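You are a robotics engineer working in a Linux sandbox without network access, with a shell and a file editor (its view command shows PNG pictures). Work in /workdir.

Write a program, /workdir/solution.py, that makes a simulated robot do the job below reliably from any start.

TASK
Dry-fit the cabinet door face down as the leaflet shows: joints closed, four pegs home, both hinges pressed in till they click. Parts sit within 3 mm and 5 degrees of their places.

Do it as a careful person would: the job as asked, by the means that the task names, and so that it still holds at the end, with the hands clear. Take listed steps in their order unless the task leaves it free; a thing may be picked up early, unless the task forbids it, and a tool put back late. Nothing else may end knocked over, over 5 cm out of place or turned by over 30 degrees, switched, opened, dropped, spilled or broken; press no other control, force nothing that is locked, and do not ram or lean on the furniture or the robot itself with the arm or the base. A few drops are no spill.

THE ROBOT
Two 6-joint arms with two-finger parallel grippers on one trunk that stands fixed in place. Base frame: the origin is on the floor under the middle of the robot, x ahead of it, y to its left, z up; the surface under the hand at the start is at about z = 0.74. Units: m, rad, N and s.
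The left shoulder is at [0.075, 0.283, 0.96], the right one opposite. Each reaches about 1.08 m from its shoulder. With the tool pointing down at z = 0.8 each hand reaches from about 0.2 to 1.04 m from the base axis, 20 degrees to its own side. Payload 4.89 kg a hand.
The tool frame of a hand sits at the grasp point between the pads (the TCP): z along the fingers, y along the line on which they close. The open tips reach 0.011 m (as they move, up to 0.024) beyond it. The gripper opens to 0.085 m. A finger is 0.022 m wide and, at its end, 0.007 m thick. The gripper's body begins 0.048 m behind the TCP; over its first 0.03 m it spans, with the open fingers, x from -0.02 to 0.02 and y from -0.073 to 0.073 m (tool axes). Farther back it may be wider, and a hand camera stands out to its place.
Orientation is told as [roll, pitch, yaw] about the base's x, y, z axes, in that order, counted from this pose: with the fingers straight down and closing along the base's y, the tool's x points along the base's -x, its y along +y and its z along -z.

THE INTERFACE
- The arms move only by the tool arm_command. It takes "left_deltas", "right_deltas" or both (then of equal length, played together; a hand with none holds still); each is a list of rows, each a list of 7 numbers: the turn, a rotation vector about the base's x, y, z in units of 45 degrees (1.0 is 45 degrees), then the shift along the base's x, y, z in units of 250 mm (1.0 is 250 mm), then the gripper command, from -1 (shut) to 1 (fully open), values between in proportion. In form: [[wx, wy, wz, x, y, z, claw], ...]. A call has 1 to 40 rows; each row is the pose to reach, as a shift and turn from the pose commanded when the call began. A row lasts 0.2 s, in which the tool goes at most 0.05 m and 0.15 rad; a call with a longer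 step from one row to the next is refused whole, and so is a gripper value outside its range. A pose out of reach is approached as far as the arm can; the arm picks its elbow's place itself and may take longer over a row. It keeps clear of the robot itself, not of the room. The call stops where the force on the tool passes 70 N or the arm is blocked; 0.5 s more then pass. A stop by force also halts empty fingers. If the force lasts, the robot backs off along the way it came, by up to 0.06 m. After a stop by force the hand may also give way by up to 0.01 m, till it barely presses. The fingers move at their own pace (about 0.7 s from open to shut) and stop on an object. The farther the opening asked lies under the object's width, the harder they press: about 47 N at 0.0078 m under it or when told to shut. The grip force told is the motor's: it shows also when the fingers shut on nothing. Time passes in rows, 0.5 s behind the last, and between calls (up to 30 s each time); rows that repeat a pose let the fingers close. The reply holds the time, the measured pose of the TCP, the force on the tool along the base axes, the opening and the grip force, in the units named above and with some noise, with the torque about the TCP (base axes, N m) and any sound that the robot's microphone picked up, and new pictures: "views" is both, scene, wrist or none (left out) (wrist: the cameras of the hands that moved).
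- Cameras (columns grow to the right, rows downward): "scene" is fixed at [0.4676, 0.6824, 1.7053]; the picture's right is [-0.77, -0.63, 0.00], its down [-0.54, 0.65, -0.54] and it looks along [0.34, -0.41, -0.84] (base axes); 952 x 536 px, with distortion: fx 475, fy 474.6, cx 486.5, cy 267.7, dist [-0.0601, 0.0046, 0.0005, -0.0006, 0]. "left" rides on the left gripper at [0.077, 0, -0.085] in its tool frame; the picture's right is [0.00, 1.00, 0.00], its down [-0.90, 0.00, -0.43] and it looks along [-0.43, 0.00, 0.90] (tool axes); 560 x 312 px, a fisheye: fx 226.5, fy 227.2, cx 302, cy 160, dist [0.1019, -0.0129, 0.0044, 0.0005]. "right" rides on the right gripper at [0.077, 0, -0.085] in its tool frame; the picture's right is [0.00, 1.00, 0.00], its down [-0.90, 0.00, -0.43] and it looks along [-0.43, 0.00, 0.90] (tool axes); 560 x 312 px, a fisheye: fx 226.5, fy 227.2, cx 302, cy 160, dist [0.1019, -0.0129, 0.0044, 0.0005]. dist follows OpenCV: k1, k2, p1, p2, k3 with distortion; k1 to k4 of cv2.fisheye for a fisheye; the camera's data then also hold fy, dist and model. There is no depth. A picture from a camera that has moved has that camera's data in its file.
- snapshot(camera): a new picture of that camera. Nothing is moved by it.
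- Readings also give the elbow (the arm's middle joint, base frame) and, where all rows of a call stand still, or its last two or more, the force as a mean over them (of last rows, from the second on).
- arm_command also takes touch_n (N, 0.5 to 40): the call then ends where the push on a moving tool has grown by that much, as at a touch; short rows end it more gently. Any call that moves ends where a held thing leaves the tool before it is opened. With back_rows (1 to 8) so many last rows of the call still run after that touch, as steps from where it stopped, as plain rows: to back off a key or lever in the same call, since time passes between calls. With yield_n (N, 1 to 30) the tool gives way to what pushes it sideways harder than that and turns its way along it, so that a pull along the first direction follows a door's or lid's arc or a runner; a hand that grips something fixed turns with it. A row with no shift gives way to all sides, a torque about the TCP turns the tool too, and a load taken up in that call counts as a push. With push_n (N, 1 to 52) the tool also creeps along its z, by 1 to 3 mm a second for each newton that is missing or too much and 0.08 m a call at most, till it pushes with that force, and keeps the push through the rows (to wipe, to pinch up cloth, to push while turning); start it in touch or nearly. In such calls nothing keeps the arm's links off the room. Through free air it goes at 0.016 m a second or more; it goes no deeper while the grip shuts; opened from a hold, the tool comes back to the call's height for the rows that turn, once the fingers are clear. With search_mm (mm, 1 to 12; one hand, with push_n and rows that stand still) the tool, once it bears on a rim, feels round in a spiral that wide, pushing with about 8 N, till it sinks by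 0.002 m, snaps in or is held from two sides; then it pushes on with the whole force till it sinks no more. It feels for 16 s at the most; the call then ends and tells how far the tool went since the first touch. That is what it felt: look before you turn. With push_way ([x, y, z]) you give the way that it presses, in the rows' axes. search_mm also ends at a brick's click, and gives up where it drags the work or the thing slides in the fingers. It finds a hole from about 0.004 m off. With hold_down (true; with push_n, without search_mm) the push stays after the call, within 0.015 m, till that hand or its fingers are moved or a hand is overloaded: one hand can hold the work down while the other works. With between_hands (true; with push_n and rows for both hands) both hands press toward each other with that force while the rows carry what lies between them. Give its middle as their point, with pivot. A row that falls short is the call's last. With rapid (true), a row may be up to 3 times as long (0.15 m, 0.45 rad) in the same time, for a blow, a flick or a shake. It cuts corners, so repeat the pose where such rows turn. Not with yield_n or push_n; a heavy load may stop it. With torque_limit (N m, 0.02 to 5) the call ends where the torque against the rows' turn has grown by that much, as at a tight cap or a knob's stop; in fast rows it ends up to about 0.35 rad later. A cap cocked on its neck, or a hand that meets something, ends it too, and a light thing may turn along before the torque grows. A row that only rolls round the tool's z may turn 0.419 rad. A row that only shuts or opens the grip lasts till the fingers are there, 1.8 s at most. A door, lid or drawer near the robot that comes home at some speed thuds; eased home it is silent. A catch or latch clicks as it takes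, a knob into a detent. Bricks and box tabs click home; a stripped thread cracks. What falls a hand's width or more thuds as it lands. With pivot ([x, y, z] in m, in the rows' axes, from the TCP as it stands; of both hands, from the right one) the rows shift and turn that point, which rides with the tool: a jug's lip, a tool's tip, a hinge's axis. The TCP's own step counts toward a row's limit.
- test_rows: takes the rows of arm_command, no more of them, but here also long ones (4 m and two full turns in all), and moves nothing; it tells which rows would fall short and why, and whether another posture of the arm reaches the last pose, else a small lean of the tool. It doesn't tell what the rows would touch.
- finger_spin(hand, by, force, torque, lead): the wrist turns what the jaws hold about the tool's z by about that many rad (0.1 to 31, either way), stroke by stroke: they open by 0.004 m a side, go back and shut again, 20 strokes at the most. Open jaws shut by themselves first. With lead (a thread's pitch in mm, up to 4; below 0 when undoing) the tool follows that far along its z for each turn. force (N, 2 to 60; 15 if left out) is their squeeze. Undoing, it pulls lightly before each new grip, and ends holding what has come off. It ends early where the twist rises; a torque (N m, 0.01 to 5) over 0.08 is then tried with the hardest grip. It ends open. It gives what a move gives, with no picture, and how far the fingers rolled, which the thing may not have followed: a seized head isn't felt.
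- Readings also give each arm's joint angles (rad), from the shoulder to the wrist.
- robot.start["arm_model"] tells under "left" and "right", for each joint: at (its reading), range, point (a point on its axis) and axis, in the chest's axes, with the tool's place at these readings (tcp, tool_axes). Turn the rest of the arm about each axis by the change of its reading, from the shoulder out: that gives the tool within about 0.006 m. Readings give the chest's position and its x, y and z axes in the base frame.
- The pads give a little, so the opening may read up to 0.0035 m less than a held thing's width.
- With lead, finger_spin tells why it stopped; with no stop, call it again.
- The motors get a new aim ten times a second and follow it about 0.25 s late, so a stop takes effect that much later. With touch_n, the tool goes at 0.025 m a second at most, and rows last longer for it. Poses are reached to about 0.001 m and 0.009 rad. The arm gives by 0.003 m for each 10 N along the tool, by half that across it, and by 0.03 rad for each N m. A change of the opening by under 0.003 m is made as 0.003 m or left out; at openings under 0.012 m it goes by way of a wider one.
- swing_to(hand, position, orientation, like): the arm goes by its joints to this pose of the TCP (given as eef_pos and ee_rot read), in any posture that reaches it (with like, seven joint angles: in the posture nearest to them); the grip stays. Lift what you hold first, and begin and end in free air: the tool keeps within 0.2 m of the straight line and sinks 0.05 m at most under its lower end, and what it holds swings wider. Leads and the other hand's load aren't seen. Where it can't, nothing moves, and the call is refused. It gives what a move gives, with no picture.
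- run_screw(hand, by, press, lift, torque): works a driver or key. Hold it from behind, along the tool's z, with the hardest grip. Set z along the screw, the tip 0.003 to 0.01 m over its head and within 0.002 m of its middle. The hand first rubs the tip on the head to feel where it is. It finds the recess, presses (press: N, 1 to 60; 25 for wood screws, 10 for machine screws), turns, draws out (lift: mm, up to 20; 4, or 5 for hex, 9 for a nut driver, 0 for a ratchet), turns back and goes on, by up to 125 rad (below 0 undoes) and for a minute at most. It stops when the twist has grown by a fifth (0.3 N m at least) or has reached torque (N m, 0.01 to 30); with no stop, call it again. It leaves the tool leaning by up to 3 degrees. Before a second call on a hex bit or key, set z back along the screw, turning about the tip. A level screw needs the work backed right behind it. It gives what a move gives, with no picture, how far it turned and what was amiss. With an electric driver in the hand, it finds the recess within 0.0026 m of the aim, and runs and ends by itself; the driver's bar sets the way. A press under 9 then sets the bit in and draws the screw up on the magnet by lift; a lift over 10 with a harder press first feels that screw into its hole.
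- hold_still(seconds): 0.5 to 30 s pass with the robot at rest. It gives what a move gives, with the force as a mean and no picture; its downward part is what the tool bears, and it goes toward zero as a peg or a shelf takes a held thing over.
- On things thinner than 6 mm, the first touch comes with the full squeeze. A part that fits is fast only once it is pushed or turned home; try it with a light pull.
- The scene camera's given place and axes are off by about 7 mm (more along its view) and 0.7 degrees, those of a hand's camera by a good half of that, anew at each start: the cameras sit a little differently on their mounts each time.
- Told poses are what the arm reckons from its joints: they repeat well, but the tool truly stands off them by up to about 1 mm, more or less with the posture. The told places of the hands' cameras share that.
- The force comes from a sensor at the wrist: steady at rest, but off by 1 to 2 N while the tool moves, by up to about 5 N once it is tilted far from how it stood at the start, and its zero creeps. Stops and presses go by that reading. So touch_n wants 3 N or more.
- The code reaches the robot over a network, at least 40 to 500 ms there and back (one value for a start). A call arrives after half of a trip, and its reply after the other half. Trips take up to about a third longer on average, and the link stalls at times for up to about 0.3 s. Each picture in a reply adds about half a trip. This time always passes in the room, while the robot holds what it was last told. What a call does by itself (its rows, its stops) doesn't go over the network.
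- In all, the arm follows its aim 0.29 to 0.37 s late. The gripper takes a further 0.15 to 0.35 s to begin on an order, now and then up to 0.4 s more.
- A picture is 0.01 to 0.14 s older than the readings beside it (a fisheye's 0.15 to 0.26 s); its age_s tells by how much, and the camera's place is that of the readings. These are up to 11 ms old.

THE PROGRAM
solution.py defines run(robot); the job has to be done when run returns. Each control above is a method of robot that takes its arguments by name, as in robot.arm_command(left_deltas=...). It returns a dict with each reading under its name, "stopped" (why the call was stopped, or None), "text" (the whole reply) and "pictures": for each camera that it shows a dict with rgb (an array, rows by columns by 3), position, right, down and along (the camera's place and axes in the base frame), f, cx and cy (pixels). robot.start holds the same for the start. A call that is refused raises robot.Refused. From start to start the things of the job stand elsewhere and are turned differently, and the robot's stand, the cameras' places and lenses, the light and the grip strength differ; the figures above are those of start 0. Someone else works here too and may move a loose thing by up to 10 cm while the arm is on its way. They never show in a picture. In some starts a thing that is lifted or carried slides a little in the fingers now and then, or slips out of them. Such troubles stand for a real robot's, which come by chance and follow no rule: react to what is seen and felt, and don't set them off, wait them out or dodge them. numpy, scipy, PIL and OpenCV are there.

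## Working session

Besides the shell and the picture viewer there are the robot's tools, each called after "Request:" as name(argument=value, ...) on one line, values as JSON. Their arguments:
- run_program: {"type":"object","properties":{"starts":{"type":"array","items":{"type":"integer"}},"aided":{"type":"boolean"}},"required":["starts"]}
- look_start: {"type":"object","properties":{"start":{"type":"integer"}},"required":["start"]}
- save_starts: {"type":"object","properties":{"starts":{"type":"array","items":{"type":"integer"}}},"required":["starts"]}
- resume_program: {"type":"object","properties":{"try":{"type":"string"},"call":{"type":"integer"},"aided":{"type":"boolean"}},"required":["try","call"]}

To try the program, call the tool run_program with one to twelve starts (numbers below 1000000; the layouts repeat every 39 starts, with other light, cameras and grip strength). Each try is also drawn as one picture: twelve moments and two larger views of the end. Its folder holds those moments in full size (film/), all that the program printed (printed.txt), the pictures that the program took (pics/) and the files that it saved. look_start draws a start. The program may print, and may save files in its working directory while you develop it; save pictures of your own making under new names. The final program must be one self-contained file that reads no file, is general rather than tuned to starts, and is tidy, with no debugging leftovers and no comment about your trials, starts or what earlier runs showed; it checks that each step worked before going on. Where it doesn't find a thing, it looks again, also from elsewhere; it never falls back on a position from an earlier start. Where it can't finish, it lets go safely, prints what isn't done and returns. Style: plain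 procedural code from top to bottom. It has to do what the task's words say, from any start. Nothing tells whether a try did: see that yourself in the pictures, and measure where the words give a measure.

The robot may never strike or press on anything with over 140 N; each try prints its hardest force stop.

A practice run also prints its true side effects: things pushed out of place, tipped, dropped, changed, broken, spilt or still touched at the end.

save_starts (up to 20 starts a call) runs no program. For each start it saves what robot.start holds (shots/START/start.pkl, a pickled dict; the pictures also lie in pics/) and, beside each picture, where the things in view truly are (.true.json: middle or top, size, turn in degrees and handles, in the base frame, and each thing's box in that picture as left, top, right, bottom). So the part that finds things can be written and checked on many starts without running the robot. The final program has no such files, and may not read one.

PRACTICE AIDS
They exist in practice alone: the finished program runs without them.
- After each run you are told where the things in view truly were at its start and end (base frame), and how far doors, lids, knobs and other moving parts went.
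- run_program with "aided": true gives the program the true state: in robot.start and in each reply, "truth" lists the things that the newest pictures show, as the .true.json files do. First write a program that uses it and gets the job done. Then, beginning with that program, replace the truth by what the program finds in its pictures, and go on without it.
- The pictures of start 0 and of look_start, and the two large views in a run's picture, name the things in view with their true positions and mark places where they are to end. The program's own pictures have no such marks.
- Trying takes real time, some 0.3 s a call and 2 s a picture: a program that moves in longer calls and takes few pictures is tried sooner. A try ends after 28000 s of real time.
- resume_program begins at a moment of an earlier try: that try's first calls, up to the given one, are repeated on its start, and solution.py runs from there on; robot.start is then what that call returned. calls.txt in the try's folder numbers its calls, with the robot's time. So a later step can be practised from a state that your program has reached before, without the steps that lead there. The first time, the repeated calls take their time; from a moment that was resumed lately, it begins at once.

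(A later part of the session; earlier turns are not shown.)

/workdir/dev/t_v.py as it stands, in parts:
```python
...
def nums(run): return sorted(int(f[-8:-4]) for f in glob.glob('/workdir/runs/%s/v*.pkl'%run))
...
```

```bash
cd /workdir; cat dev/p_peg.py; cat dev/surveys.py; cat dev/dbg.py; cat dev/t_v.py; cat dev/sub.py
```

```text
exec(open('/workdir/dev/t_v.py').read())
import time
sys.path.insert(0,'/workdir/dev')
from surveys import surveys
def height_map(without=None, more=()):
    boxes = [(part["pose"], box) for part in parts if part is not without for box in BOXES[part["kind"]]]
    solids = [apply(T, lattice(*box, 1)) for T, box in boxes + fixtures() + list(more)]
    top = floor(np.r_[CORNER, 0] + CELL * np.indices((*SHAPE, 1))[..., 0].transpose(1, 2, 0)).astype(np.float32)
    for corners in sorted(solids, key=lambda c: c[:, 2].max()):
        cells = np.rint((corners[:, :2] - CORNER) / CELL).astype(np.int32)
        cv2.fillConvexPoly(top, cv2.convexHull(cells[:, ::-1].copy()), corners[:, 2].max())
    return top
def cell_of(points):
    cell = np.clip(np.rint((points[..., :2] - CORNER) / CELL).astype(int), 0, np.subtract(SHAPE, 1))
    return cell[..., 0], cell[..., 1]
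AXIS = np.outer([-0.016, -0.008, 0, 0.008, 0.016, -0.0245, 0.0245], Z)
def peg_evidence(poses, views, top):
    points, total, count = apply_all(poses, AXIS), 0, 0
    for view in views:
        if 'tint' not in view: view['tint']=peg_tint(view['image'])
        ray = unit(camera(view)[:3, 3] - points)
        across = np.cross(poses[:, None, :3, 2], ray)
        pixels = [project(view, points + side * 0.0085 * unit(across)) for side in (0, -1, 1)]
        on, left, right = (sample(view["tint"], p) for p in pixels)
        seen = (sample(view["room"], pixels[0]) > 3) * np.ones(1)
        for up in (0.003, 0.01, 0.02):
            above = points + ray * up / ray[..., 2:]
            seen *= above[..., 2] > top[cell_of(above)]
        seen[:, 5:] *= np.linalg.norm(across[:, 5:], axis=2) > 0.5
        total = total + seen * np.clip((on - 0.5 * (left + right) - 0.3 * abs(left - right)) / 0.3, -0.5, 1)
        count = count + seen
    mean = total[:, :5].sum(1) / (count[:, :5].sum(1) + 2)
    weakest = ((total[:, :5] + mean[:, None] / 2) / (count[:, :5] + 0.5)).min(1)
    return (mean + weakest) / 2 - 0.35 * np.maximum(0, total[:, 5:] / (count[:, 5:] + 0.3)).sum(1)
def peg_poses(spec, top):
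    x, y, yaw, lean = spec.T
    poses = np.tile(np.eye(4), (len(spec), 1, 1))
    poses[:, :3, :3] = Rotation.from_euler("yz", np.c_[-lean, yaw]).as_matrix()
    poses[:, :2, 3] = spec[:, :2]
    points = apply_all(poses, np.outer(np.linspace(-0.02, 0.02, 11), Z))
    poses[:, 2, 3] = (top[cell_of(points)] - points[..., 2]).max(1) + 0.004 * np.sin(lean)
    return poses
def locate_peg(x, y, views, top):
    views = nearest_views(views, np.array([x, y, BOARD]), 5)
    if not views: return None
    rng = np.random.default_rng(0); found=[]
    for lean, count, free in ((0, 400, 0), (90, 1500, 0), (55, 1500, 1)):
        spec = [x, y, 0, lean * DEG] + rng.uniform(-1, 1, (count, 4)) * [0.016, 0.016, np.pi * (lean > 0), 0.5 * free]
        for scale in (1, 0.5, 0.25, 0.12, 0):
            score = peg_evidence(peg_poses(spec, top), views, top)
            best = spec[np.argsort(-score)[:6]]
            spec = np.vstack([best, np.repeat(best, 25, 0) + scale * rng.normal(size=(150, 4)) * [0.004, 0.004, 0.25 * (lean > 0), 0.2 * free]])
        found.append((score.max() - 0.1 * free, peg_poses(best[:1], top)[0]))
    return found
def spot_pegs2(views, top):
    out=[]
    best=None
    for level in (0.004, 0.024):
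        t = cv2.GaussianBlur(peg_tint(mosaic(views, *AREA, BOARD + level)), (0, 0), 1)
        hat = cv2.morphologyEx(t, cv2.MORPH_TOPHAT, np.ones((9, 9)))
        hat = cv2.GaussianBlur(hat, (0, 0), 1.5)
        best = hat if best is None else np.maximum(best, hat)
    i, j = np.nonzero((best == cv2.dilate(best, np.ones((15, 15)))) & (best > 0.03))
    o=np.argsort(-best[i,j])
    return np.c_[AREA[0][0] + i * CELL, AREA[0][1] + j * CELL, best[i,j]][o]
if __name__=='__main__':
  out=[]
  for run,n,ns in surveys('01[124]*'):
    if '%s:%d'%(run[-3:].lstrip('t'),n) not in sys.argv[1:]: continue
    vs=[lv(run,k) for k in ns]
    parts[:]=[p for p in parts if p['placed'] or p['kind']!='peg']
    top=cv2.erode(height_map(),np.ones((3,3)));c=spot_pegs2(vs,top)
    c=[p for p in c if floor(np.array([p[0],p[1],0]))>0.5 and not taken('peg',[(p[0],p[1],BOARD+0.023)]) and top[cell_of(p)]<BOARD+0.022]
    res=[]
    for k,p in enumerate(c[:25]):
        f=locate_peg(p[0],p[1],vs,top)
        if f: s,T=max(f,key=lambda a:a[0]);res.append((s,k,p[2],T,[round(a[0],2) for a in f]))
    keep=[]
    for r in sorted(res,key=lambda r:-r[0]):
        if all(np.linalg.norm(r[3][:3,3]-q[3][:3,3])>0.01 for q in keep): keep.append(r)
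    m=4-len(of_kind('peg',True))
    print(run[-3:],n,'loose',m,' | '.join('%.2f r%d (%.3f %.3f %.3f) %.0f'%(s,k,*T[:3,3],lean_of(T)/DEG)+(' ||' if i==m-1 else '') for i,(s,k,h,T,al) in enumerate(keep[:m+2])))
"""list the surveys of the runs: (run, call of the log line, view numbers)"""
import glob,re
def surveys(pattern):
    out=[]
    for f in sorted(glob.glob('/workdir/runs/%s/trace.txt'%pattern)):
        run=f.split('/')[-2];high=[];seen=set();ns=set(int(p[-8:-4]) for p in glob.glob(f[:-9]+'v*.pkl'))
        for l in open(f):
            if l[0]!='#':
                m=re.match(r'(\d+) .*p=\[(.*?)\]',l);p=[float(x) for x in m[2].split(',')]
                if abs(p[2]-1.02)<0.003 and int(m[1])+1 in ns: high.append(int(m[1])+1)
            elif 'candidates' in l:
                n=int(l.split('[')[1].split()[0])
                if n not in seen: seen.add(n);out.append((run,n,high[-12:]))
    return out
if __name__=='__main__':
    for s in surveys('01[124]*'): print(s[0],s[1],s[2][0],len(s[2]),end=' | ')


# DEBUG HELPERS
import pickle, time, base64
np.set_printoptions(precision=4, suppress=True, linewidth=200)
CALLS = [0]
TRACE = open("trace.txt", "w")
def log(*a):
    s = " ".join(str(x) for x in a).replace("np.float64", "")
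    TRACE.write("## [%d %.0fs] %s\n" % (CALLS[0], readings.get("clock", 0), s)); TRACE.flush()
def trace(hand, reply, n, options):
    CALLS[0] += 1
    TRACE.write("%d %.1f %s n=%d %s e=%s p=%s r=%s F=%s w=%.4f %s %s\n" % (CALLS[0], reply["clock"], hand[0], n, options or "", ((tool(hand) - aims[hand])[:3, 3] * 1000).round(1), reply[hand + "_eef_pos"], reply[hand + "_ee_rot"], reply[hand + "_contact_force"], reply[hand + "_width"], (reply["stopped"] or "").replace("the force on the tool changed by as much as was asked; the commanded pose is now the measured one", "touch")[:130], reply.get("heard", ""))); TRACE.flush()
    if reply.get("heard"): log("HEARD", reply["heard"])
    if reply["stopped"] and "as much as was asked" not in reply["stopped"]: log("STOPPED", reply["stopped"])
def keep(hand, shot):
    CALLS[0] += 1
    pic = dict(shot); pic["rgb"] = cv2.imencode(".png", shot["rgb"], [cv2.IMWRITE_PNG_COMPRESSION, 1])[1]
    pickle.dump(dict(pic=pic, h=hand, rd={k: v for k, v in readings.items() if k.startswith(hand)}, mounts=dict(mounts), parts=parts, place=state.get("place"), state={k: v for k, v in state.items() if k != "robot"}), open("v%04d.pkl" % CALLS[0], "wb"))
def describe(part):
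    if "pose" not in part: return part["kind"]
    T = part["pose"]; return "%s %s yaw %.1f lean %.1f" % (part["kind"], T[:3, 3], yaw_of(T) / DEG, lean_of(T) / DEG)
def describe_tool(T):
    return "%s %s" % (T[:3, 3].round(3), Rotation.from_matrix((T @ DOWN)[:3, :3]).as_euler("xyz", degrees=True).round())
def offset_mm(a, b):
    return "%s %.2fdeg" % (((b[:3, 3] - a[:3, 3]) * 1000).round(1), turn_vector(b[:3, :3] @ a[:3, :3].T)[2] / DEG)
def checkpoint(kind):
    log("==== step", kind, "cpu", round(time.process_time()))
    pickle.dump(dict(parts=parts, mounts=mounts, state={k: v for k, v in state.items() if k != "robot"}, aims=aims, calls=CALLS[0]), open("ck%04d.pkl" % CALLS[0], "wb"))
def restore():
    if RESUME:
        d = pickle.loads(base64.b64decode(RESUME)); parts[:] = d["parts"]; mounts.update(d["mounts"]); state.update(d["state"]); CALLS[0] = d["calls"]; aims.update(d["aims"])
class Slippery:
    """lets go of what is carried now and then"""
    def __init__(s, robot, rate):
        s.r, s.rate, s.start, s.Refused, s.left = robot, rate, robot.start, robot.Refused, 6
        s.rng = np.random.default_rng(int(robot.start["pictures"]["left"]["rgb"].sum()) % 100000)
    def snapshot(s, **k): return s.r.snapshot(**k)
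    def arm_command(s, **k):
        h = "left" if "left_deltas" in k else "right"; rows = [list(r) for r in k[h + "_deltas"]]; part = state["held"]
        if not part or not s.left or state[h] > 0 or "touch_n" in k or force(h)[2] > 3 or s.rng.random() > 1 - (1 - s.rate) ** len(rows): return s.r.arm_command(**k)
        s.left -= 1; at = int(s.rng.integers(len(rows))); rows = rows[:at + 3]
        for r in rows[at:]: r[6] = 2 * (readings[h + "_width"] + 0.007) / 0.085 - 1
        reply = dict(s.r.arm_command(**{h + "_deltas": rows})); reply["stopped"] = "injected: the held thing left the tool"; log("INJECT", part["kind"], at, len(rows))
        return reply
def slippery(robot): return Slippery(robot, SLIP) if SLIP else robot
import sys,glob,pickle,os
import numpy as np,cv2
for f in sorted(glob.glob('/workdir/src/[a-z]_*.py')): exec(compile(open(f).read(),f,'exec'))
np.set_printoptions(precision=4,suppress=True,linewidth=200)
def log(*a): print(*a)
def describe(part):
    if "pose" not in part: return part["kind"]
    T = part["pose"]; return "%s %s yaw %.1f lean %.1f" % (part["kind"], T[:3, 3], yaw_of(T) / DEG, lean_of(T) / DEG)
def offset_mm(a, b):
    return "%s %.2fdeg" % (((b[:3, 3] - a[:3, 3]) * 1000).round(1), turn_vector(b[:3, :3] @ a[:3, :3].T)[2] / DEG)
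def lv(run,n,keep=False):
    """load a debug view; sets parts, mounts, state"""
    d=pickle.load(open(glob.glob('/workdir/runs/%s/v%04d.pkl'%(run,n))[0],'rb'))
    pic=d['pic'];pic['rgb']=cv2.imdecode(pic['rgb'],1);readings.update(d['rd'])
    if not keep:
        mounts.update(d['mounts']);parts[:]=d['parts'];state['place']=d['place'];state.update(d.get('state',{}))
    v=make_view(d['h'],pic,tool(d['h']),readings[d['h']+'_width']);v['rgb']=pic['rgb'];v['n']=n
    return v
def nums(run): return sorted(int(f[-8:-4]) for f in glob.glob('/workdir/runs/%s/v*.pkl'%run))
def show(v,ps=(),centre=None,half=60,k=5,cols=((255,0,0),(0,255,0),(0,128,255),(255,255,0))):
    im=v['rgb']
    if centre is None: x0=y0=0;k=k if k!=5 else 2;crop=im
    else:
        c=project(v,np.array(centre)[None])[0];x0=int(np.clip(c[0]-half,0,im.shape[1]-2*half));y0=int(np.clip(c[1]-half,0,im.shape[0]-2*half));crop=im[y0:y0+2*half,x0:x0+2*half]
    out=cv2.resize(crop,None,fx=k,fy=k,interpolation=cv2.INTER_CUBIC)
    for i,p in enumerate(ps):
        q=outline(p,v)[0]
        if len(q):
            for u in project(v,q): cv2.circle(out,(int((u[0]-x0+.5)*k),int((u[1]-y0+.5)*k)),1,cols[i%len(cols)],-1)
    cv2.putText(out,str(v['n']),(4,14),0,.5,(255,255,0),1)
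    return out
def sheet(ims,cols,f='/tmp/a.png'):
    ims=list(ims)
    while len(ims)%cols: ims.append(0*ims[0])
    cv2.imwrite(f,np.vstack([np.hstack(ims[i:i+cols]) for i in range(0,len(ims),cols)])[...,::-1])
def sub(f,*pairs):
    f='/workdir/src/'+f;s=open(f).read()
    for a,b in pairs:
        if isinstance(a,tuple):
            i=s.index(a[0]);j=s.index(a[1],i) if a[1] else len(s);s=s[:i]+b+s[j:]
        else:
            assert s.count(a)==1,(f,a,s.count(a));s=s.replace(a,b)
    open(f,'w').write(s)
```

```bash
cd /workdir; cat dev/mock.py; ls runs | tail -30; python3 dev/surveys.py 2>&1 | tail -70
```

```text
import sys,glob,json,time,os
os.chdir('/tmp')
for f in sorted(glob.glob('/workdir/src/[a-z]_*.py')): exec(compile(open(f).read(),f,'exec'))
exec(open('/workdir/dev/dbg.py').read());RESUME=None;MAX_TROUBLES=0;SLIP=0
V=os.environ.get('V');LOG=[]
def log(*a):
    LOG.append(a)
    if V or a[0]=='awkward travel' or (a[0]=='take' and a[4]>6): print('   ',*a)
checkpoint=lambda k:None;trace=lambda *a:None
class Bot:
    class Refused(Exception): pass
    def __init__(s):
        s.start={};s.rows=0;s.calls=0
        for h in SIDE: s.start.update({h+'_eef_pos':[.58,.32*SIDE[h],1.04],h+'_ee_rot':[0,0,0],h+'_width':.085,h+'_contact_force':[0,0,0]})
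    def arm_command(s,**k):
        h=[x for x in SIDE if x+'_deltas' in k][0];rows=np.array(k[h+'_deltas']);T=tool(h);s.rows+=len(rows);s.calls+=1
        assert len(rows)<=40
        P=np.vstack([np.zeros(7),rows])
        assert np.linalg.norm(np.diff(P[:,3:6],axis=0),axis=1).max()*.25<=.05
        assert max(np.linalg.norm(turn_vector(turn(a[:3]*45*DEG)@turn(b[:3]*45*DEG).T)) for a,b in zip(P,P[1:]))<=.15
        T[:3,3]+=rows[-1,3:6]*.25;T[:3,:3]=turn(rows[-1,:3]*45*DEG)@T[:3,:3]
        w=state[h] or CUR[1]
        return {'stopped':None,'text':'',h+'_eef_pos':T[:3,3],h+'_ee_rot':Rotation.from_matrix((T@DOWN)[:3,:3]).as_euler('xyz'),h+'_width':w}
CUR=[None,0];PICS=[0]
def picture(h): PICS[0]+=1
def confirm(p,v): CUR[0]=p['kind'];return True
def remeasure(p,v):
    if 'place' in p: p['pose']=door()@p['place']
def press(hand,*a):
    state['sounds']='snap'
    for p in parts:
        if p['placed'] and not p['home']: move(hand,p['pose']@p['grasp'])
def survey(*a): pass
def look_at_load(*a): pass
_co=close_on
def close_on(h,p,g): CUR[1]=width(p['kind'],g);_co(h,p,g)
KN={'grooved rail':'rail','beadboard plank':'plank','cup hinge':'hinge','plain stile':'plain stile'}
def load(s):
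    t=json.load(open(f'/workdir/shots/{s}/pics/000_scene.true.json'));t=t if isinstance(t,list) else t['things']
    b=[o for o in t if o['name']=='door parts board'][0]['centre']
    state['place']=frame([b[0]+.125,b[1],.768]);parts[:]=[dict(kind='hinge stile',pose=state['place'],placed=True,home=True,place=np.eye(4))]
    state['leaflet']=state['place']
    for o in t:
        k=KN.get(o['name'])
        if not k: continue
        yaw=(o['yaw']+(0 if k=='rail' else 90))*DEG
        if k=='hinge':
            T=frame(o['centre'],yaw,-o['tilt']*DEG);q=apply(T,[(-.0185,-.03,-.026),(-.0185,.03,-.026)]);d=np.diff(floor(q))[0]
            if o['tilt']>45: T=T@frame(yaw=-1.3*d/.06)
        else:
            best=None
            for az in np.arange(0,360,10)*DEG:
                T=frame(o['centre'],yaw);T[:3,:3]=turn(np.array([np.cos(az),np.sin(az),0])*o['tilt']*DEG)@T[:3,:3];T=T@frame([0,0,WOOD[k][2]/2])
                q=apply(T,body(k));c=(q[:,2]-floor(q)).min()
                if best is None or c>best[0]: best=(c,T)
            T=best[1]
        parts.append(dict(kind=k,pose=T,placed=False))
    for i in range(4): parts.append(dict(kind='peg',pose=state['place']@frame([0,-.2-.04*i,.001]),placed=False))
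    state['holder']=[state['place']@frame([0,-.2-.04*i,0]) for i in range(4)]
for s in map(int,sys.argv[1:]):
    parts.clear();LOG.clear();PICS[0]=0;t0=time.time();b=Bot()
    FITS['hinge stile']=lambda:load(s);state.clear()
    run(b)
    T=[l for l in LOG if l[0]=='take']
    print(s,'takes',len(T),'maxcost',max(l[4] for l in T),'calls',b.calls,'rows',b.rows,'pics',PICS[0],'cpu',round(time.time()-t0),flush=True)
011_start50
011_start51
012_start85
012_start92
012_start93
012_start98
013_start0
013_start1
013_start10
013_start11
013_start12
013_start16
013_start17
013_start18
013_start3
013_start5
013_start8
013_start9
014_start100
014_start101
014_start102
014_start103
014_start104
014_start105
014_start106
014_start107
014_start108
014_start109
014_start110
014_start111
011_start39 48 3 12 | 011_start39 425 402 12 | 011_start39 479 456 12 | 011_start39 515 492 12 | 011_start39 552 529 12 | 011_start39 604 581 12 | 011_start39 656 633 12 | 011_start40 48 3 12 | 011_start40 140 117 12 | 011_start40 231 208 12 | 011_start40 299 276 12 | 011_start40 390 367 12 | 011_start40 481 458 12 | 011_start40 549 526 12 | 011_start42 48 3 12 | 011_start42 92 69 12 | 011_start42 206 182 12 | 011_start42 240 217 12 | 011_start42 525 502 12 | 011_start42 561 538 12 | 011_start42 597 574 12 | 011_start42 623 600 12 | 011_start42 649 626 12 | 011_start43 48 3 12 | 011_start43 206 183 12 | 011_start43 245 222 12 | 011_start43 313 290 12 | 011_start43 555 532 12 | 011_start43 591 568 12 | 011_start43 655 632 12 | 011_start44 48 3 12 | 011_start44 232 209 12 | 011_start44 328 305 12 | 011_start44 533 510 12 | 011_start44 569 546 12 | 011_start44 606 582 12 | 011_start44 642 619 12 | 011_start45 48 3 12 | 011_start45 73 50 12 | 011_start45 118 95 12 | 011_start45 173 150 12 | 011_start45 274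 251 12 | 011_start45 309 286 12 | 011_start45 354 331 12 | 011_start45 432 409 12 | 011_start46 48 3 12 | 011_start46 188 165 12 | 011_start46 297 274 12 | 011_start46 799 776 12 | 011_start46 827 804 12 | 011_start46 855 832 12 | 011_start46 883 860 12 | 011_start47 48 3 12 | 011_start47 153 130 12 | 011_start47 471 448 12 | 011_start47 542 519 12 | 011_start47 568 545 12 | 011_start47 594 571 12 | 011_start47 630 607 12 | 011_start47 656 633 12 | 011_start47 692 669 12 | 011_start47 718 695 12 | 011_start47 744 721 12 | 011_start47 801 778 12 | 011_start47 827 804 12 | 011_start47 853 830 12 | 011_start48 48 3 12 | 011_start48 73 50 12 | 011_start48 141 118 12 | 011_start48 186 163 12 | 011_start48 212 189 12 | 011_start48 284 261 12 | 011_start48 310 287 12 | 011_start48 355 332 12 | 011_start48 400 377 12 | 011_start48 759 736 12 | 011_start49 48 3 12 | 011_start49 380 357 12 | 011_start49 416 393 12 | 011_start49 551 528 12 | 011_start50 48 3 12 | 011_start50 378 354 12 | 011_start50 443 420 12 | 011_start50 479 456 12 | 011_start51 48 3 12 | 011_start51 92 69 12 | 011_start51 137 114 12 | 011_start51 220 197 12 | 011_start51 303 280 12 | 011_start51 390 367 12 | 011_start51 435 412 12 | 012_start85 48 3 12 | 012_start85 307 284 12 | 012_start85 553 530 12 | 012_start85 653 630 12 | 012_start92 48 3 12 | 012_start93 48 3 12 | 012_start93 86 63 12 | 012_start93 169 146 12 | 012_start93 479 456 12 | 012_start93 645 622 12 | 012_start98 48 3 12 | 012_start98 82 59 12 | 014_start100 48 3 12 | 014_start100 83 59 12 | 014_start100 171 148 12 | 014_start100 359 336 12 | 014_start100 598 575 12 | 014_start100 662 639 12 | 014_start100 688 665 12 | 014_start100 777 754 12 | 014_start100 803 780 12 | 014_start100 829 806 12 | 014_start100 863 840 12 | 014_start100 889 866 12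 | 014_start100 915 892 12 | 014_start100 949 926 12 | 014_start100 975 952 12 | 014_start100 1001 978 12 | 014_start100 1035 1012 12 | 014_start100 1061 1038 12 | 014_start100 1087 1064 12 | 014_start100 1121 1098 12 | 014_start100 1147 1124 12 | 014_start100 1173 1150 12 | 014_start100 1207 1184 12 | 014_start100 1233 1210 12 | 014_start100 1259 1236 12 | 014_start100 1293 1270 12 | 014_start100 1319 1296 12 | 014_start100 1345 1322 12 | 014_start101 48 3 12 | 014_start101 89 66 12 | 014_start101 160 137 12 | 014_start101 186 163 12 | 014_start101 212 189 12 | 014_start101 349 326 12 | 014_start101 583 560 12 | 014_start101 633 610 12 | 014_start101 677 654 12 | 014_start101 721 698 12 | 014_start101 765 742 12 | 014_start101 809 786 12 | 014_start101 973 949 12 | 014_start101 1007 984 12 | 014_start101 1041 1018 12 | 014_start102 48 3 12 | 014_start102 119 96 12 | 014_start102 240 216 12 | 014_start102 550 527 12 | 014_start102 611 588 12 | 014_start102 693 670 12 | 014_start102 759 736 12 | 014_start103 48 3 12 | 014_start103 138 115 12 | 014_start103 190 167 12 | 014_start103 229 206 12 | 014_start103 255 232 12 | 014_start103 281 258 12 | 014_start103 432 409 12 | 014_start103 538 515 12 | 014_start103 776 753 12 | 014_start103 820 797 12 | 014_start103 865 842 12 | 014_start103 931 908 12 | 014_start103 975 952 12 | 014_start103 1019 996 12 | 014_start103 1045 1022 12 | 014_start103 1079 1056 12 | 014_start104 48 3 12 | 014_start104 91 68 12 | 014_start104 162 139 12 | 014_start104 488 465 12 | 014_start104 555 532 12 | 014_start104 1435 1412 12 | 014_start104 1495 1472 12 | 014_start104 2926 2903 12 | 014_start104 4233 4209 12 | 014_start104 4294 4271 12 | 014_start104 4474 4451 12 | 014_start104 6534 6511 12 | 014_start105 48 3 12 | 014_start105 85 62 12 | 014_start105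 119 96 12 | 014_start105 286 263 12 | 014_start105 583 560 12 | 014_start106 48 3 12 | 014_start106 82 59 12 | 014_start106 167 144 12 | 014_start106 314 291 12 | 014_start106 479 456 12 | 014_start106 548 525 12 | 014_start106 702 679 12 | 014_start106 728 705 12 | 014_start106 867 844 12 | 014_start106 955 932 12 | 014_start106 981 958 12 | 014_start106 1033 1010 12 | 014_start106 1170 1147 12 | 014_start106 1196 1173 12 | 014_start106 1338 1315 12 | 014_start106 1364 1341 12 | 014_start106 1506 1483 12 | 014_start106 1532 1509 12 | 014_start107 48 3 12 | 014_start107 335 312 12 | 014_start107 559 536 12 | 014_start108 48 3 12 | 014_start108 84 61 12 | 014_start108 152 129 12 | 014_start108 554 531 12 | 014_start108 675 652 12 | 014_start109 48 3 12 | 014_start109 121 98 12 | 014_start109 147 124 12 | 014_start109 173 150 12 | 014_start109 376 353 12 | 014_start109 402 379 12 | 014_start109 428 405 12 | 014_start109 465 442 12 | 014_start109 491 468 12 | 014_start109 517 494 12 | 014_start109 607 584 12 | 014_start109 633 610 12 | 014_start109 659 636 12 | 014_start109 707 684 12 | 014_start109 733 710 12 | 014_start109 759 736 12 | 014_start109 834 811 12 | 014_start109 860 837 12 | 014_start109 886 863 12 | 014_start109 1009 986 12 | 014_start109 1035 1012 12 | 014_start109 1061 1038 12 | 014_start109 1105 1082 12 | 014_start109 1131 1108 12 | 014_start109 1157 1134 12 | 014_start109 1201 1178 12 | 014_start109 1227 1204 12 | 014_start109 1253 1230 12 | 014_start109 1297 1274 12 | 014_start109 1323 1300 12 | 014_start109 1349 1326 12 | 014_start109 1408 1385 12 | 014_start109 1434 1411 12 | 014_start109 1460 1437 12 | 014_start109 1504 1481 12 | 014_start109 1530 1507 12 | 014_start109 1556 1533 12 | 014_start110 48 3 12 | 014_start110 83 60 12 | 014_start110 168 145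 12 | 014_start110 315 292 12 | 014_start110 341 318 12 | 014_start110 368 344 12 | 014_start110 396 373 12 | 014_start110 422 399 12 | 014_start110 448 425 12 | 014_start110 477 453 12 | 014_start110 503 480 12 | 014_start110 529 506 12 | 014_start110 557 534 12 | 014_start110 583 560 12 | 014_start110 609 586 12 | 014_start110 637 614 12 | 014_start110 663 640 12 | 014_start110 689 666 12 | 014_start110 717 694 12 | 014_start110 743 720 12 | 014_start110 769 746 12 | 014_start110 798 774 12 | 014_start110 824 801 12 | 014_start110 850 827 12 | 014_start110 879 855 12 | 014_start110 905 882 12 | 014_start110 931 908 12 | 014_start110 960 936 12 | 014_start110 988 964 12 | 014_start110 1014 991 12 | 014_start110 1042 1019 12 | 014_start110 1068 1045 12 | 014_start110 1094 1071 12 | 014_start111 48 3 12 | 014_start111 437 414 12 | 014_start111 482 459 12 | 014_start111 508 485 12 | 014_start111 553 530 12 | 014_start111 628 605 12 | 
```

```bash
cd /workdir/runs; for s in 100 101 103 111; do echo "=== $s"; grep -E "TROUBLE|INJECT|found (hinge|peg)|confirm (hinge|peg)|candidates hinge|entered|peg at|hinge at" 014_start$s/trace.txt | awk -F'[][ ]' '$3>520 || $4>520' | grep -v "found peg.*0.77" | cut -c4-150 | head -42; done
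```

```text
=== 100
[48 96s] candidates hinge [(0.97), (0.96), (0.61), (0.42), (0.39), (0.34), (0.34)]
[48 96s] found hinge [0.8049 0.2658 0.761 ] yaw 4.8 lean 104.0
[48 96s] found hinge [0.7428 0.2437 0.761 ] yaw 96.8 lean 104.0
[48 96s] found peg [ 0.8998 -0.15    0.769 ] yaw -0.1 lean 0.0
[48 96s] found peg [ 0.8997 -0.1099  0.769 ] yaw -0.2 lean 0.0
[48 96s] found peg [ 0.9001 -0.1901  0.769 ] yaw -0.2 lean 0.0
[48 96s] found peg [ 0.8999 -0.07    0.769 ] yaw -0.3 lean 0.0
[331 792s] TROUBLE a part slipped out of the right hand
[359 838s] candidates hinge [(0.95), (0.86), (0.41), (0.34), (0.33), (0.32), (0.3)]
[359 838s] found hinge [0.898  0.4078 0.761 ] yaw 59.7 lean 104.0
[359 838s] found hinge [0.7047 0.6057 0.752 ] yaw -179.5 lean 104.0
[359 838s] found peg [ 0.8996 -0.1104  0.769 ] yaw -0.2 lean 0.0
[359 838s] found peg [ 0.8998 -0.0703  0.769 ] yaw -0.3 lean 0.0
[359 838s] found peg [ 0.8998 -0.1503  0.769 ] yaw -0.0 lean 0.0
[359 838s] found peg [ 0.9    -0.1903  0.769 ] yaw -0.2 lean 0.0
[414 986s] confirm peg 0.87 peg [ 0.8999 -0.0699  0.769 ] yaw -0.8 lean 0.0 moved [ 0.1  0.4 -0. ] -0.55deg
[522 1180s] confirm peg 0.91 peg [ 0.8997 -0.1901  0.769 ] yaw 14.6 lean 0.0 moved [-0.3  0.2 -0. ] -0.20deg
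[533 1200s] entered peg 0 0 5.7 F [-0.2  1.4 -0.4]
[538 1208s] peg at [ 0.3  0.6 -0.3] 0.08deg True
[550 1237s] confirm hinge 0.92 hinge [0.704  0.6045 0.752 ] yaw -179.7 lean 104.0 moved [-0.6 -1.2  0. ] -0.23deg
[566 1273s] confirm hinge 0.85 hinge [0.654  0.5203 0.761 ] yaw 30.4 lean 104.0 moved [ 1.5  0.6 -0. ] 0.39deg
[570 1282s] INJECT hinge 8 11
[571 1286s] TROUBLE a part slipped out of the left hand
[598 1330s] candidates hinge [(0.95), (0.95), (0.6), (0.48), (0.42), (0.4), (0.37)]
[598 1330s] found hinge [0.8978 0.4076 0.761 ] yaw 59.8 lean 104.0
[598 1330s] found hinge [0.6723 0.3921 0.761 ] yaw 75.9 lean 104.0
[611 1376s] confirm hinge 0.89 hinge [0.6726 0.3925 0.761 ] yaw 76.1 lean 104.0 moved [0.3 0.3 0. ] 0.21deg
[630 1415s] confirm hinge 0.91 hinge [0.6533 0.3499 0.788 ] yaw 119.9 lean 0.0 moved [ 0.7 -0.1 -0. ] -0.09deg
[634 1424s] INJECT hinge 18 21
[635 1429s] TROUBLE a part slipped out of the left hand
[662 1473s] candidates hinge [(0.98), (0.47), (0.45), (0.41), (0.4), (0.4), (0.34)]
[662 1473s] found hinge [0.8979 0.4079 0.761 ] yaw 59.9 lean 104.0
[688 1530s] candidates hinge [(0.98), (0.68), (0.48), (0.44), (0.42), (0.39), (0.37)]
[688 1530s] found hinge [0.8979 0.4079 0.761 ] yaw 59.9 lean 104.0
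[688 1530s] found hinge [0.8798 0.3794 0.761 ] yaw -125.0 lean 104.0
[701 1579s] confirm hinge 0.93 hinge [0.8983 0.4077 0.761 ] yaw 60.4 lean 104.0 moved [ 0.5 -0.2  0. ] 0.47deg
[721 1622s] confirm hinge 0.91 hinge [0.637  0.5031 0.788 ] yaw 149.7 lean 0.0 moved [ 1.1  0.3 -0. ] -0.32deg
[729 1639s] entered hinge 0 0 -20.8 F [ 1.5 -0.6 -0.5]
[739 1654s] hinge at [-0.2  0.1  0.4] -0.12deg True
[749 1675s] confirm hinge 0.02 hinge [0.8868 0.385  0.761 ] yaw -118.6 lean 104.0 moved [7.  5.7 0. ] 6.41deg
[749 1675s] TROUBLE a hinge is not where it was
[777 1726s] candidates hinge [(0.47), (0.39), (0.38), (0.35), (0.31), (0.27), (0.23)]
=== 101
[48 90s] candidates hinge [(0.93), (0.88), (0.88), (0.44), (0.4), (0.35), (0.29)]
[48 90s] found hinge [0.9143 0.3458 0.761 ] yaw 109.7 lean 104.0
[48 90s] found hinge [0.9477 0.4579 0.761 ] yaw -48.1 lean 104.0
[48 90s] found peg [ 0.8995 -0.1504  0.769 ] yaw -0.1 lean 0.0
[48 90s] found peg [ 0.8998 -0.0701  0.769 ] yaw -0.1 lean 0.0
[48 90s] found peg [ 0.8997 -0.1102  0.769 ] yaw -0.2 lean 0.0
[48 90s] found peg [ 0.8998 -0.1903  0.769 ] yaw -0.3 lean 0.0
[322 756s] TROUBLE no plank is to be seen
[349 796s] candidates hinge [(0.96), (0.94), (0.43), (0.39), (0.33), (0.32), (0.27)]
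[349 796s] found hinge [0.9487 0.4581 0.761 ] yaw -45.7 lean 104.0
[349 796s] found hinge [0.9146 0.3459 0.761 ] yaw 109.6 lean 104.0
[349 796s] found peg [ 0.8996 -0.1501  0.769 ] yaw -0.2 lean 0.0
[349 796s] found peg [ 0.8996 -0.1902  0.769 ] yaw -0.0 lean 0.0
[349 796s] found peg [ 0.8998 -0.1101  0.769 ] yaw 0.0 lean 0.0
[349 796s] found peg [ 0.9001 -0.0699  0.769 ] yaw -0.2 lean 0.0
[531 1176s] entered peg 0 0 5.7 F [-1.   0.7  0.5]
[536 1182s] peg at [ 0.6  0.5 -0.2] 0.06deg True
[550 1202s] confirm peg 0.95 peg [ 0.8997 -0.1899  0.769 ] yaw 14.5 lean 0.0 moved [ 0.1  0.3 -0. ] -0.44deg
[555 1212s] TROUBLE a part slipped out of the right hand
[583 1255s] candidates hinge [(0.93), (0.93), (0.93), (0.42), (0.35), (0.35), (0.34)]
[583 1255s] found hinge [0.9484 0.4577 0.761 ] yaw -46.4 lean 104.0
[583 1255s] found hinge [0.9147 0.3457 0.761 ] yaw 109.7 lean 104.0
[583 1255s] found peg [ 0.6928 -0.1402  0.753 ] yaw 161.6 lean 90.0
[600 1309s] confirm peg 0.84 peg [ 0.6929 -0.1401  0.753 ] yaw -15.3 lean 90.0 moved [ 0.  0. -0.] 3.04deg
[604 1317s] INJECT peg 9 12
[605 1320s] TROUBLE a part slipped out of the right hand
[633 1364s] candidates hinge [(0.95), (0.93), (0.46), (0.44), (0.4), (0.38), (0.35)]
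[633 1364s] found hinge [0.949 0.458 0.761] yaw -45.3 lean 104.0
[633 1364s] found hinge [0.9148 0.3456 0.761 ] yaw 110.0 lean 104.0
[633 1364s] found peg [ 0.693  -0.0474  0.753 ] yaw 109.6 lean 90.0
[649 1415s] confirm peg 0.56 peg [ 0.6935 -0.0483  0.753 ] yaw 112.0 lean 90.0 moved [ 0.5 -1.   0. ] 2.41deg
[649 1415s] TROUBLE a peg is not where it was
[677 1459s] candidates hinge [(0.94), (0.93), (0.45), (0.43), (0.35), (0.33), (0.31)]
[677 1459s] found hinge [0.9145 0.3455 0.761 ] yaw 110.2 lean 104.0
[677 1459s] found hinge [0.9489 0.4579 0.761 ] yaw -45.6 lean 104.0
[677 1459s] found peg [ 0.9002 -0.1899  0.769 ] yaw -0.1 lean 0.0
[693 1509s] confirm peg 0.34 peg [ 0.8998 -0.1899  0.769 ] yaw 14.8 lean 0.0 moved [-0.4  0.1 -0. ] -0.15deg
[693 1509s] TROUBLE a peg is not where it was
[721 1554s] candidates hinge [(0.94), (0.94), (0.39), (0.36), (0.32), (0.31), (0.3)]
[721 1554s] found hinge [0.9483 0.458  0.761 ] yaw -45.8 lean 104.0
[721 1554s] found hinge [0.9146 0.3458 0.761 ] yaw 109.3 lean 104.0
[721 1554s] found peg [0.665  0.1193 0.769 ] yaw 0.1 lean 0.0
=== 103
[48 79s] candidates hinge [(0.98), (0.98), (0.98), (0.47), (0.41), (0.37), (0.35)]
[48 79s] found hinge [0.934  0.3952 0.761 ] yaw 90.4 lean 104.0
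[48 79s] found hinge [0.8206 0.0133 0.761 ] yaw 25.0 lean 104.0
[48 79s] found peg [ 0.9004 -0.2013  0.769 ] yaw -0.2 lean 0.0
[48 79s] found peg [ 0.9004 -0.2413  0.769 ] yaw -0.3 lean 0.0
[48 79s] found peg [ 0.9007 -0.161   0.769 ] yaw -0.2 lean 0.0
[48 79s] found peg [ 0.9002 -0.121   0.769 ] yaw -0.2 lean 0.0
[281 583s] candidates hinge [(0.97), (0.95), (0.59), (0.4), (0.39), (0.36), (0.36)]
[281 583s] found hinge [0.8368 0.3693 0.761 ] yaw 29.8 lean 104.0
[281 583s] found hinge [0.9341 0.3961 0.761 ] yaw 90.3 lean 104.0
[281 583s] found peg [ 0.9006 -0.1206  0.769 ] yaw -0.2 lean 0.0
[281 583s] found peg [ 0.9001 -0.2407  0.769 ] yaw -0.3 lean 0.0
[281 583s] found peg [ 0.9001 -0.2008  0.769 ] yaw -0.4 lean 0.0
[281 583s] found peg [ 0.9005 -0.1606  0.769 ] yaw -0.4 lean 0.0
[405 846s] TROUBLE no plank is to be seen
[432 881s] candidates hinge [(0.98), (0.95), (0.44), (0.41), (0.32), (0.32), (0.3)]
[432 881s] found hinge [0.837  0.3692 0.761 ] yaw 30.0 lean 104.0
[432 881s] found hinge [0.9342 0.395  0.761 ] yaw 90.2 lean 104.0
[432 881s] found peg [ 0.9004 -0.161   0.769 ] yaw -0.4 lean 0.0
[432 881s] found peg [ 0.9006 -0.2012  0.769 ] yaw -0.2 lean 0.0
[432 881s] found peg [ 0.9004 -0.2412  0.769 ] yaw -0.2 lean 0.0
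[432 881s] found peg [ 0.9005 -0.121   0.769 ] yaw -0.2 lean 0.0
[538 1063s] candidates hinge [(0.99), (0.98), (0.59), (0.38), (0.36), (0.34), (0.32)]
[538 1063s] found hinge [0.8371 0.3692 0.761 ] yaw 29.3 lean 104.0
[538 1063s] found hinge [0.934  0.3956 0.761 ] yaw 90.4 lean 104.0
[538 1063s] found peg [ 0.9006 -0.201   0.769 ] yaw -0.1 lean 0.0
[538 1063s] found peg [ 0.9006 -0.1208  0.769 ] yaw -0.1 lean 0.0
[538 1063s] found peg [ 0.9005 -0.2406  0.769 ] yaw -0.2 lean 0.0
[538 1063s] found peg [ 0.9009 -0.1609  0.769 ] yaw -0.2 lean 0.0
[635 1270s] confirm peg 0.79 peg [ 0.9003 -0.1201  0.769 ] yaw -0.5 lean 0.0 moved [-0.3  0.6  0. ] -0.39deg
[646 1286s] entered peg 0 0 5.7 F [0.  0.4 0.4]
[651 1292s] peg at [ 0.2  0.6 -0.2] 0.33deg True
[661 1305s] confirm peg 0.82 peg [ 0.9005 -0.1606  0.769 ] yaw -0.9 lean 0.0 moved [-0.4  0.2 -0. ] -0.63deg
[681 1339s] confirm peg 0.72 peg [0.619  0.0467 0.769 ] yaw -1.0 lean 0.0 moved [-0.2  0.4  0. ] -0.96deg
[692 1355s] entered peg 0 0 6.1 F [ 0.4 -0.5  0.9]
[696 1360s] peg at [ 0.2 -0.6  0. ] -0.15deg True
[711 1384s] confirm peg 0.74 peg [ 0.9    -0.2005  0.769 ] yaw -0.9 lean 0.0 moved [-0.6  0.5 -0. ] -0.77deg
[722 1402s] entered peg 0 0 6.3 F [-0.5  0.1  0.6]
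[727 1408s] peg at [ 0.4 -0.1  0.2] 0.10deg True
[741 1425s] confirm peg 0.85 peg [ 0.8994 -0.241   0.769 ] yaw -1.5 lean 0.0 moved [-1.1 -0.4 -0. ] -1.31deg
[746 1436s] INJECT peg 1 4
[747 1438s] TROUBLE a part slipped out of the right hand
=== 111
[48 82s] candidates hinge [(0.99), (0.93), (0.62), (0.54), (0.41), (0.32), (0.32)]
[48 82s] found hinge [0.9515 0.3819 0.7559] yaw 13.9 lean 99.4
[48 82s] found hinge [0.8168 0.2257 0.761 ] yaw 83.8 lean 104.0
[48 82s] found peg [ 0.8997 -0.1108  0.769 ] yaw -0.3 lean 0.0
[48 82s] found peg [ 0.8995 -0.1911  0.769 ] yaw -0.2 lean 0.0
[48 82s] found peg [ 0.8995 -0.1511  0.769 ] yaw -0.2 lean 0.0
[48 82s] found peg [ 0.8999 -0.0706  0.769 ] yaw -0.1 lean 0.0
[358 725s] confirm peg 0.76 peg [ 0.8999 -0.0703  0.769 ] yaw -0.5 lean 0.0 moved [-0.   0.2 -0. ] -0.40deg
[369 742s] entered peg 0 0 1.5 F [-0.7  0.2  0.6]
[375 750s] peg at [-0.7 -0.1 -0.4] -0.03deg True
[385 764s] confirm peg 0.86 peg [ 0.8999 -0.1106  0.769 ] yaw -0.6 lean 0.0 moved [ 0.2  0.2 -0. ] -0.31deg
[405 799s] confirm peg 0.71 peg [0.6188 0.0785 0.769 ] yaw -60.2 lean 0.0 moved [-0.6 -0.   0. ] -0.24deg
[409 807s] INJECT peg 9 12
[410 810s] TROUBLE a part slipped out of the left hand
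[437 847s] candidates hinge [(0.96), (0.96), (0.64), (0.56), (0.52), (0.39), (0.37)]
[437 847s] found hinge [0.9515 0.3815 0.7555] yaw 12.9 lean 96.9
[437 847s] found hinge [0.903 0.487 0.761] yaw 120.3 lean 104.0
[437 847s] found peg [ 0.9001 -0.1511  0.769 ] yaw -0.3 lean 0.0
[437 847s] found peg [ 0.8999 -0.1912  0.769 ] yaw -0.2 lean 0.0
[449 888s] confirm peg 0.93 peg [ 0.8997 -0.1508  0.769 ] yaw -0.5 lean 0.0 moved [-0.3  0.3 -0. ] -0.13deg
[453 895s] INJECT peg 5 8
[454 898s] TROUBLE a part slipped out of the right hand
[482 936s] candidates hinge [(0.99), (0.94), (0.64), (0.5), (0.5), (0.42), (0.39)]
[482 936s] found hinge [0.9513 0.3816 0.7572] yaw 12.7 lean 99.9
[482 936s] found hinge [0.9024 0.4873 0.761 ] yaw 120.7 lean 104.0
[482 936s] found peg [ 0.8994 -0.1911  0.769 ] yaw -0.1 lean 0.0
[482 936s] found peg [ 0.6353 -0.0313  0.753 ] yaw 160.9 lean 90.0
[508 995s] candidates hinge [(0.99), (0.95), (0.67), (0.57), (0.56), (0.43), (0.33)]
[508 995s] found hinge [0.9511 0.3817 0.7565] yaw 12.8 lean 98.8
[508 995s] found hinge [0.9025 0.4871 0.761 ] yaw 120.8 lean 104.0
[508 995s] found peg [ 0.8994 -0.191   0.769 ] yaw -0.3 lean 0.0
[508 995s] found peg [ 0.6364 -0.0318  0.753 ] yaw 161.4 lean 90.0
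[524 1046s] INJECT peg 12 15
[525 1050s] TROUBLE a part slipped out of the right hand
[553 1089s] candidates hinge [(0.98), (0.95), (0.6), (0.55), (0.54), (0.38), (0.36)]
[553 1089s] found hinge [0.9515 0.3817 0.756 ] yaw 13.0 lean 98.9
[553 1089s] found hinge [0.9032 0.4871 0.761 ] yaw 118.4 lean 104.0
[553 1089s] found peg [0.6299 0.0239 0.753 ] yaw 155.3 lean 90.0
[553 1089s] found peg [ 0.6347 -0.033   0.753 ] yaw 155.6 lean 90.0
[569 1150s] confirm peg 0.7 peg [0.8901 0.2538 0.772 ] yaw 19.7 lean 90.0 moved [ 0.5  0.4 -0. ] 3.18deg
[578 1169s] entered peg 0 0 6.6 F [-0.5  0.9  0. ]
[582 1174s] peg at [0.1 0.7 0.2] -0.12deg True
```

```bash
cd /workdir/runs; sed -n '/\[582 1174s\] peg at/,$p' 014_start111/trace.txt | cut -c1-190 | grep -v "line up\|found\|candidates" | sed -n '1,200p' | grep -n -A22 "entered" | head -90; echo; grep -E "remeasure|door off|TROUBLE|pushed" 014_start107/trace.txt | tail -42 | cut -c4-150
```

```text
62:## [654 1312s] entered peg 0 0 2.8 F [0.1 2.1 1.1]
63-655 1313.5 l n=3  e=[-0.3 -0.1  4.3] p=[0.6921, 0.2658, 0.8089] r=[0.003, 0.791, 2.614] F=[-0.7, 2.1, 9.7] w=0.0080  
64-## [655 1314s] press [0.6921 0.2658 0.8089] F [-0.7  2.1  9.7] 
65-656 1314.6 l n=2  e=[-0.1 -0.2  6.1] p=[0.6922, 0.2659, 0.8087] r=[0.002, 0.796, 2.613] F=[-0.4, 2.0, 13.7] w=0.0080  
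66-## [656 1315s] press [0.6922 0.2659 0.8087] F [-0.4  2.  13.7] 
67-## [656 1315s] peg at [-0.1  0.3 12.9] -0.21deg False
68-657 1315.5 l n=1  e=[0.  0.  0.1] p=[0.6922, 0.2659, 0.8088] r=[0.002, 0.796, 2.613] F=[0.3, 1.7, 0.7] w=0.0080  
69-658 1317.1 l n=2  e=[ 0.  -0.1  0.1] p=[0.6922, 0.2658, 0.8088] r=[0.002, 0.796, 2.613] F=[-0.2, 1.8, 0.5] w=0.0196  
70-659 1318.4 l n=3  e=[ 0.3 -0.4 -0.9] p=[0.6494, 0.2908, 0.8568] r=[0.002, 0.796, 2.613] F=[0.6, 1.4, 0.2] w=0.0196  
71-## [660 1318s] ==== step peg cpu 263
72-661 1323.7 l n=20  e=[-0.  -1.  -0.4] p=[0.7055, 0.257, 0.8573] r=[-0.051, -0.051, 0.236] F=[0.0, 0.2, 0.1] w=0.0000  
73-662 1325.5 l n=5  e=[ 0.3 -0.4 -0.5] p=[0.7115, 0.2542, 0.8407] r=[-0.002, -0.002, 0.002] F=[-0.4, 0.0, 1.1] w=0.0000  
74-663 1330.4 l n=21 {'touch_n': 5} e=[ 0.2  0.2 -0. ] p=[0.7114, 0.2548, 0.8112] r=[-0.002, -0.002, 0.004] F=[0.1, 0.5, 0.3] w=0.0000  

[565 1153s] remeasure plain stile 0.87 103 moved [-0.4  1.4  0. ] -0.17deg
[565 1153s] remeasure plain stile 0.87 103 moved [-0.4  1.5  0. ] -0.17deg
[565 1153s] door off [[[0.9, 0.6], [4.1, -1.0]], [[0.8, 7.9], [0.8, 7.9]]]
[576 1180s] remeasure hinge stile 0.97 291 moved [-1.9 -0.6  0. ] 0.52deg
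[576 1180s] remeasure plain stile 0.68 80 moved [-0.3 -0.1  0. ] 0.39deg
[576 1180s] remeasure plain stile 0.95 103 moved [ -0.3 -13.4  -0. ] 0.35deg
[576 1180s] door off [[[0.4, -0.6], [0.8, -0.4]], [[0.2, -5.4], [0.2, -5.4]]]
[586 1200s] remeasure hinge stile 0.96 288 moved [-0.1  0.5  0. ] 0.04deg
[586 1200s] remeasure plain stile 0.56 109 moved [0.4 1.7 0. ] 0.09deg
[586 1200s] remeasure plain stile 0.99 85 moved [ 0.4 10.7  0. ] 0.08deg
[586 1200s] door off [[[0.4, -0.5], [0.6, 0.2]], [[0.6, 5.3], [0.6, 5.3]]]
[596 1220s] remeasure hinge stile 0.98 288 moved [ 0.1 -0.9  0. ] -0.02deg
[596 1220s] remeasure plain stile 0.68 82 moved [-0.5 -2.8 -0. ] -0.13deg
[596 1220s] remeasure plain stile 0.95 109 moved [ -0.5 -11.   -0. ] -0.11deg
[596 1220s] door off [[[0.5, -0.6], [0.8, -0.6]], [[-0.3, -5.7], [-0.3, -5.7]]]
[606 1240s] remeasure hinge stile 0.97 288 moved [-0.2  0.6  0. ] 0.02deg
[606 1240s] remeasure plain stile 0.55 109 moved [ 0.1 -0.3  0. ] -0.01deg
[606 1240s] remeasure plain stile 0.99 82 moved [ 0.1 11.7 -0. ] -0.01deg
[606 1240s] door off [[[0.4, -0.5], [0.6, -0.5]], [[0.3, 5.9], [0.3, 5.9]]]
[626 1284s] remeasure hinge stile 0.99 232 moved [ 0.1 -0.3  0. ] 0.04deg
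[670 1371s] remeasure hinge stile 0.95 158 moved [0.  0.1 0. ] 0.03deg
[704 1427s] remeasure hinge stile 0.9 69 moved [ 0.2 -0.   0. ] -0.13deg
[704 1427s] remeasure plain stile 0.99 84 moved [ 0.1 -0.1 -0. ] 0.11deg
[704 1427s] door off [[[0.5, -0.6], [1.1, -0.0]], [[0.1, 5.9], [0.1, 5.9]]]
[714 1447s] remeasure hinge stile 0.9 70 moved [-0.  0.  0.] 0.18deg
[714 1447s] remeasure plain stile 0.67 84 moved [-0.1  2.8  0. ] -0.07deg
[714 1447s] remeasure plain stile 0.96 109 moved [ -0.  -11.4   0. ] -0.08deg
[714 1447s] door off [[[1.0, -0.4], [0.6, -0.3]], [[0.1, -5.6], [0.1, -5.6]]]
[724 1467s] remeasure hinge stile 0.92 70 moved [-0.1  0.2  0. ] -0.21deg
[724 1467s] remeasure plain stile 0.56 105 moved [0.2 2.4 0. ] 0.05deg
[724 1467s] remeasure plain stile 0.99 84 moved [ 0.2 10.1 -0. ] 0.04deg
[724 1467s] door off [[[0.4, -0.4], [1.1, -0.0]], [[0.3, 4.5], [0.3, 4.5]]]
[734 1487s] remeasure hinge stile 0.88 70 moved [-0.  -0.2  0. ] 0.19deg
[734 1487s] remeasure plain stile 0.67 85 moved [-0.3 -3.8 -0. ] -0.12deg
[734 1487s] remeasure plain stile 0.92 108 moved [ -0.2 -10.3  -0. ] -0.12deg
[734 1487s] door off [[[0.9, -0.3], [0.6, -0.6]], [[0.1, -5.8], [0.1, -5.8]]]
[744 1508s] remeasure hinge stile 0.84 70 moved [ 0.  -0.2  0. ] -0.04deg
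[744 1508s] remeasure hinge stile 0.84 70 moved [ 0.  -0.2  0. ] -0.05deg
[744 1508s] remeasure hinge stile 0.38 99 moved [1.1 0.4 0. ] 3.01deg
[744 1508s] remeasure plain stile 0.54 108 moved [-0.1  0.7 -0. ] 0.05deg
[744 1508s] remeasure plain stile 0.99 82 moved [-0.1 12.  -0. ] 0.04deg
[744 1508s] door off [[[0.8, -0.5], [0.7, -0.5]], [[-0.1, 6.2], [-0.1, 6.2]]]
```

```bash
cd /workdir/runs; grep -E "remeasure|door off|TROUBLE|pushed|INJECT|calibr" 014_start107/trace.txt | awk -F'[][ ]' '$3>470 && $3<566 || $3<50' | cut -c4-170; cd ..; cat > /tmp/t1.py <<'E'
exec(open('/workdir/dev/t_v.py').read())
run='014_start107'
ns=[n for n in nums(run) if 525<n<537]; print(ns)
E
python3 /tmp/t1.py
```

```text
[37 65s] calibrated right [0.9011 0.1796 0.768 ] ((0.9042856850751584), 1516) [-0.0025 -0.0026  0.0044]
[48 90s] calibrated left [0.8997 0.1799 0.768 ] ((0.9836000317526415), 1705) [-0.0019 -0.0006  0.0027]
[480 981s] remeasure plain stile 0.9 154 moved [-0.1 -1.2  0. ] 0.10deg
[531 1080s] INJECT hinge 8 11
[532 1083s] TROUBLE a part slipped out of the left hand
[565 1153s] remeasure hinge stile 0.77 329 moved [ 1.9 -0.8  0. ] -0.58deg
[565 1153s] remeasure hinge stile 0.77 329 moved [ 1.9 -0.8  0. ] -0.59deg
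[565 1153s] remeasure hinge stile 0.76 329 moved [ 1.9 -0.8  0. ] -0.59deg
[565 1153s] remeasure plain stile 0.87 103 moved [-0.4  1.4  0. ] -0.17deg
[565 1153s] remeasure plain stile 0.87 103 moved [-0.4  1.4  0. ] -0.17deg
[565 1153s] remeasure plain stile 0.87 103 moved [-0.4  1.5  0. ] -0.17deg
[565 1153s] door off [[[0.9, 0.6], [4.1, -1.0]], [[0.8, 7.9], [0.8, 7.9]]]
[527, 536]
```

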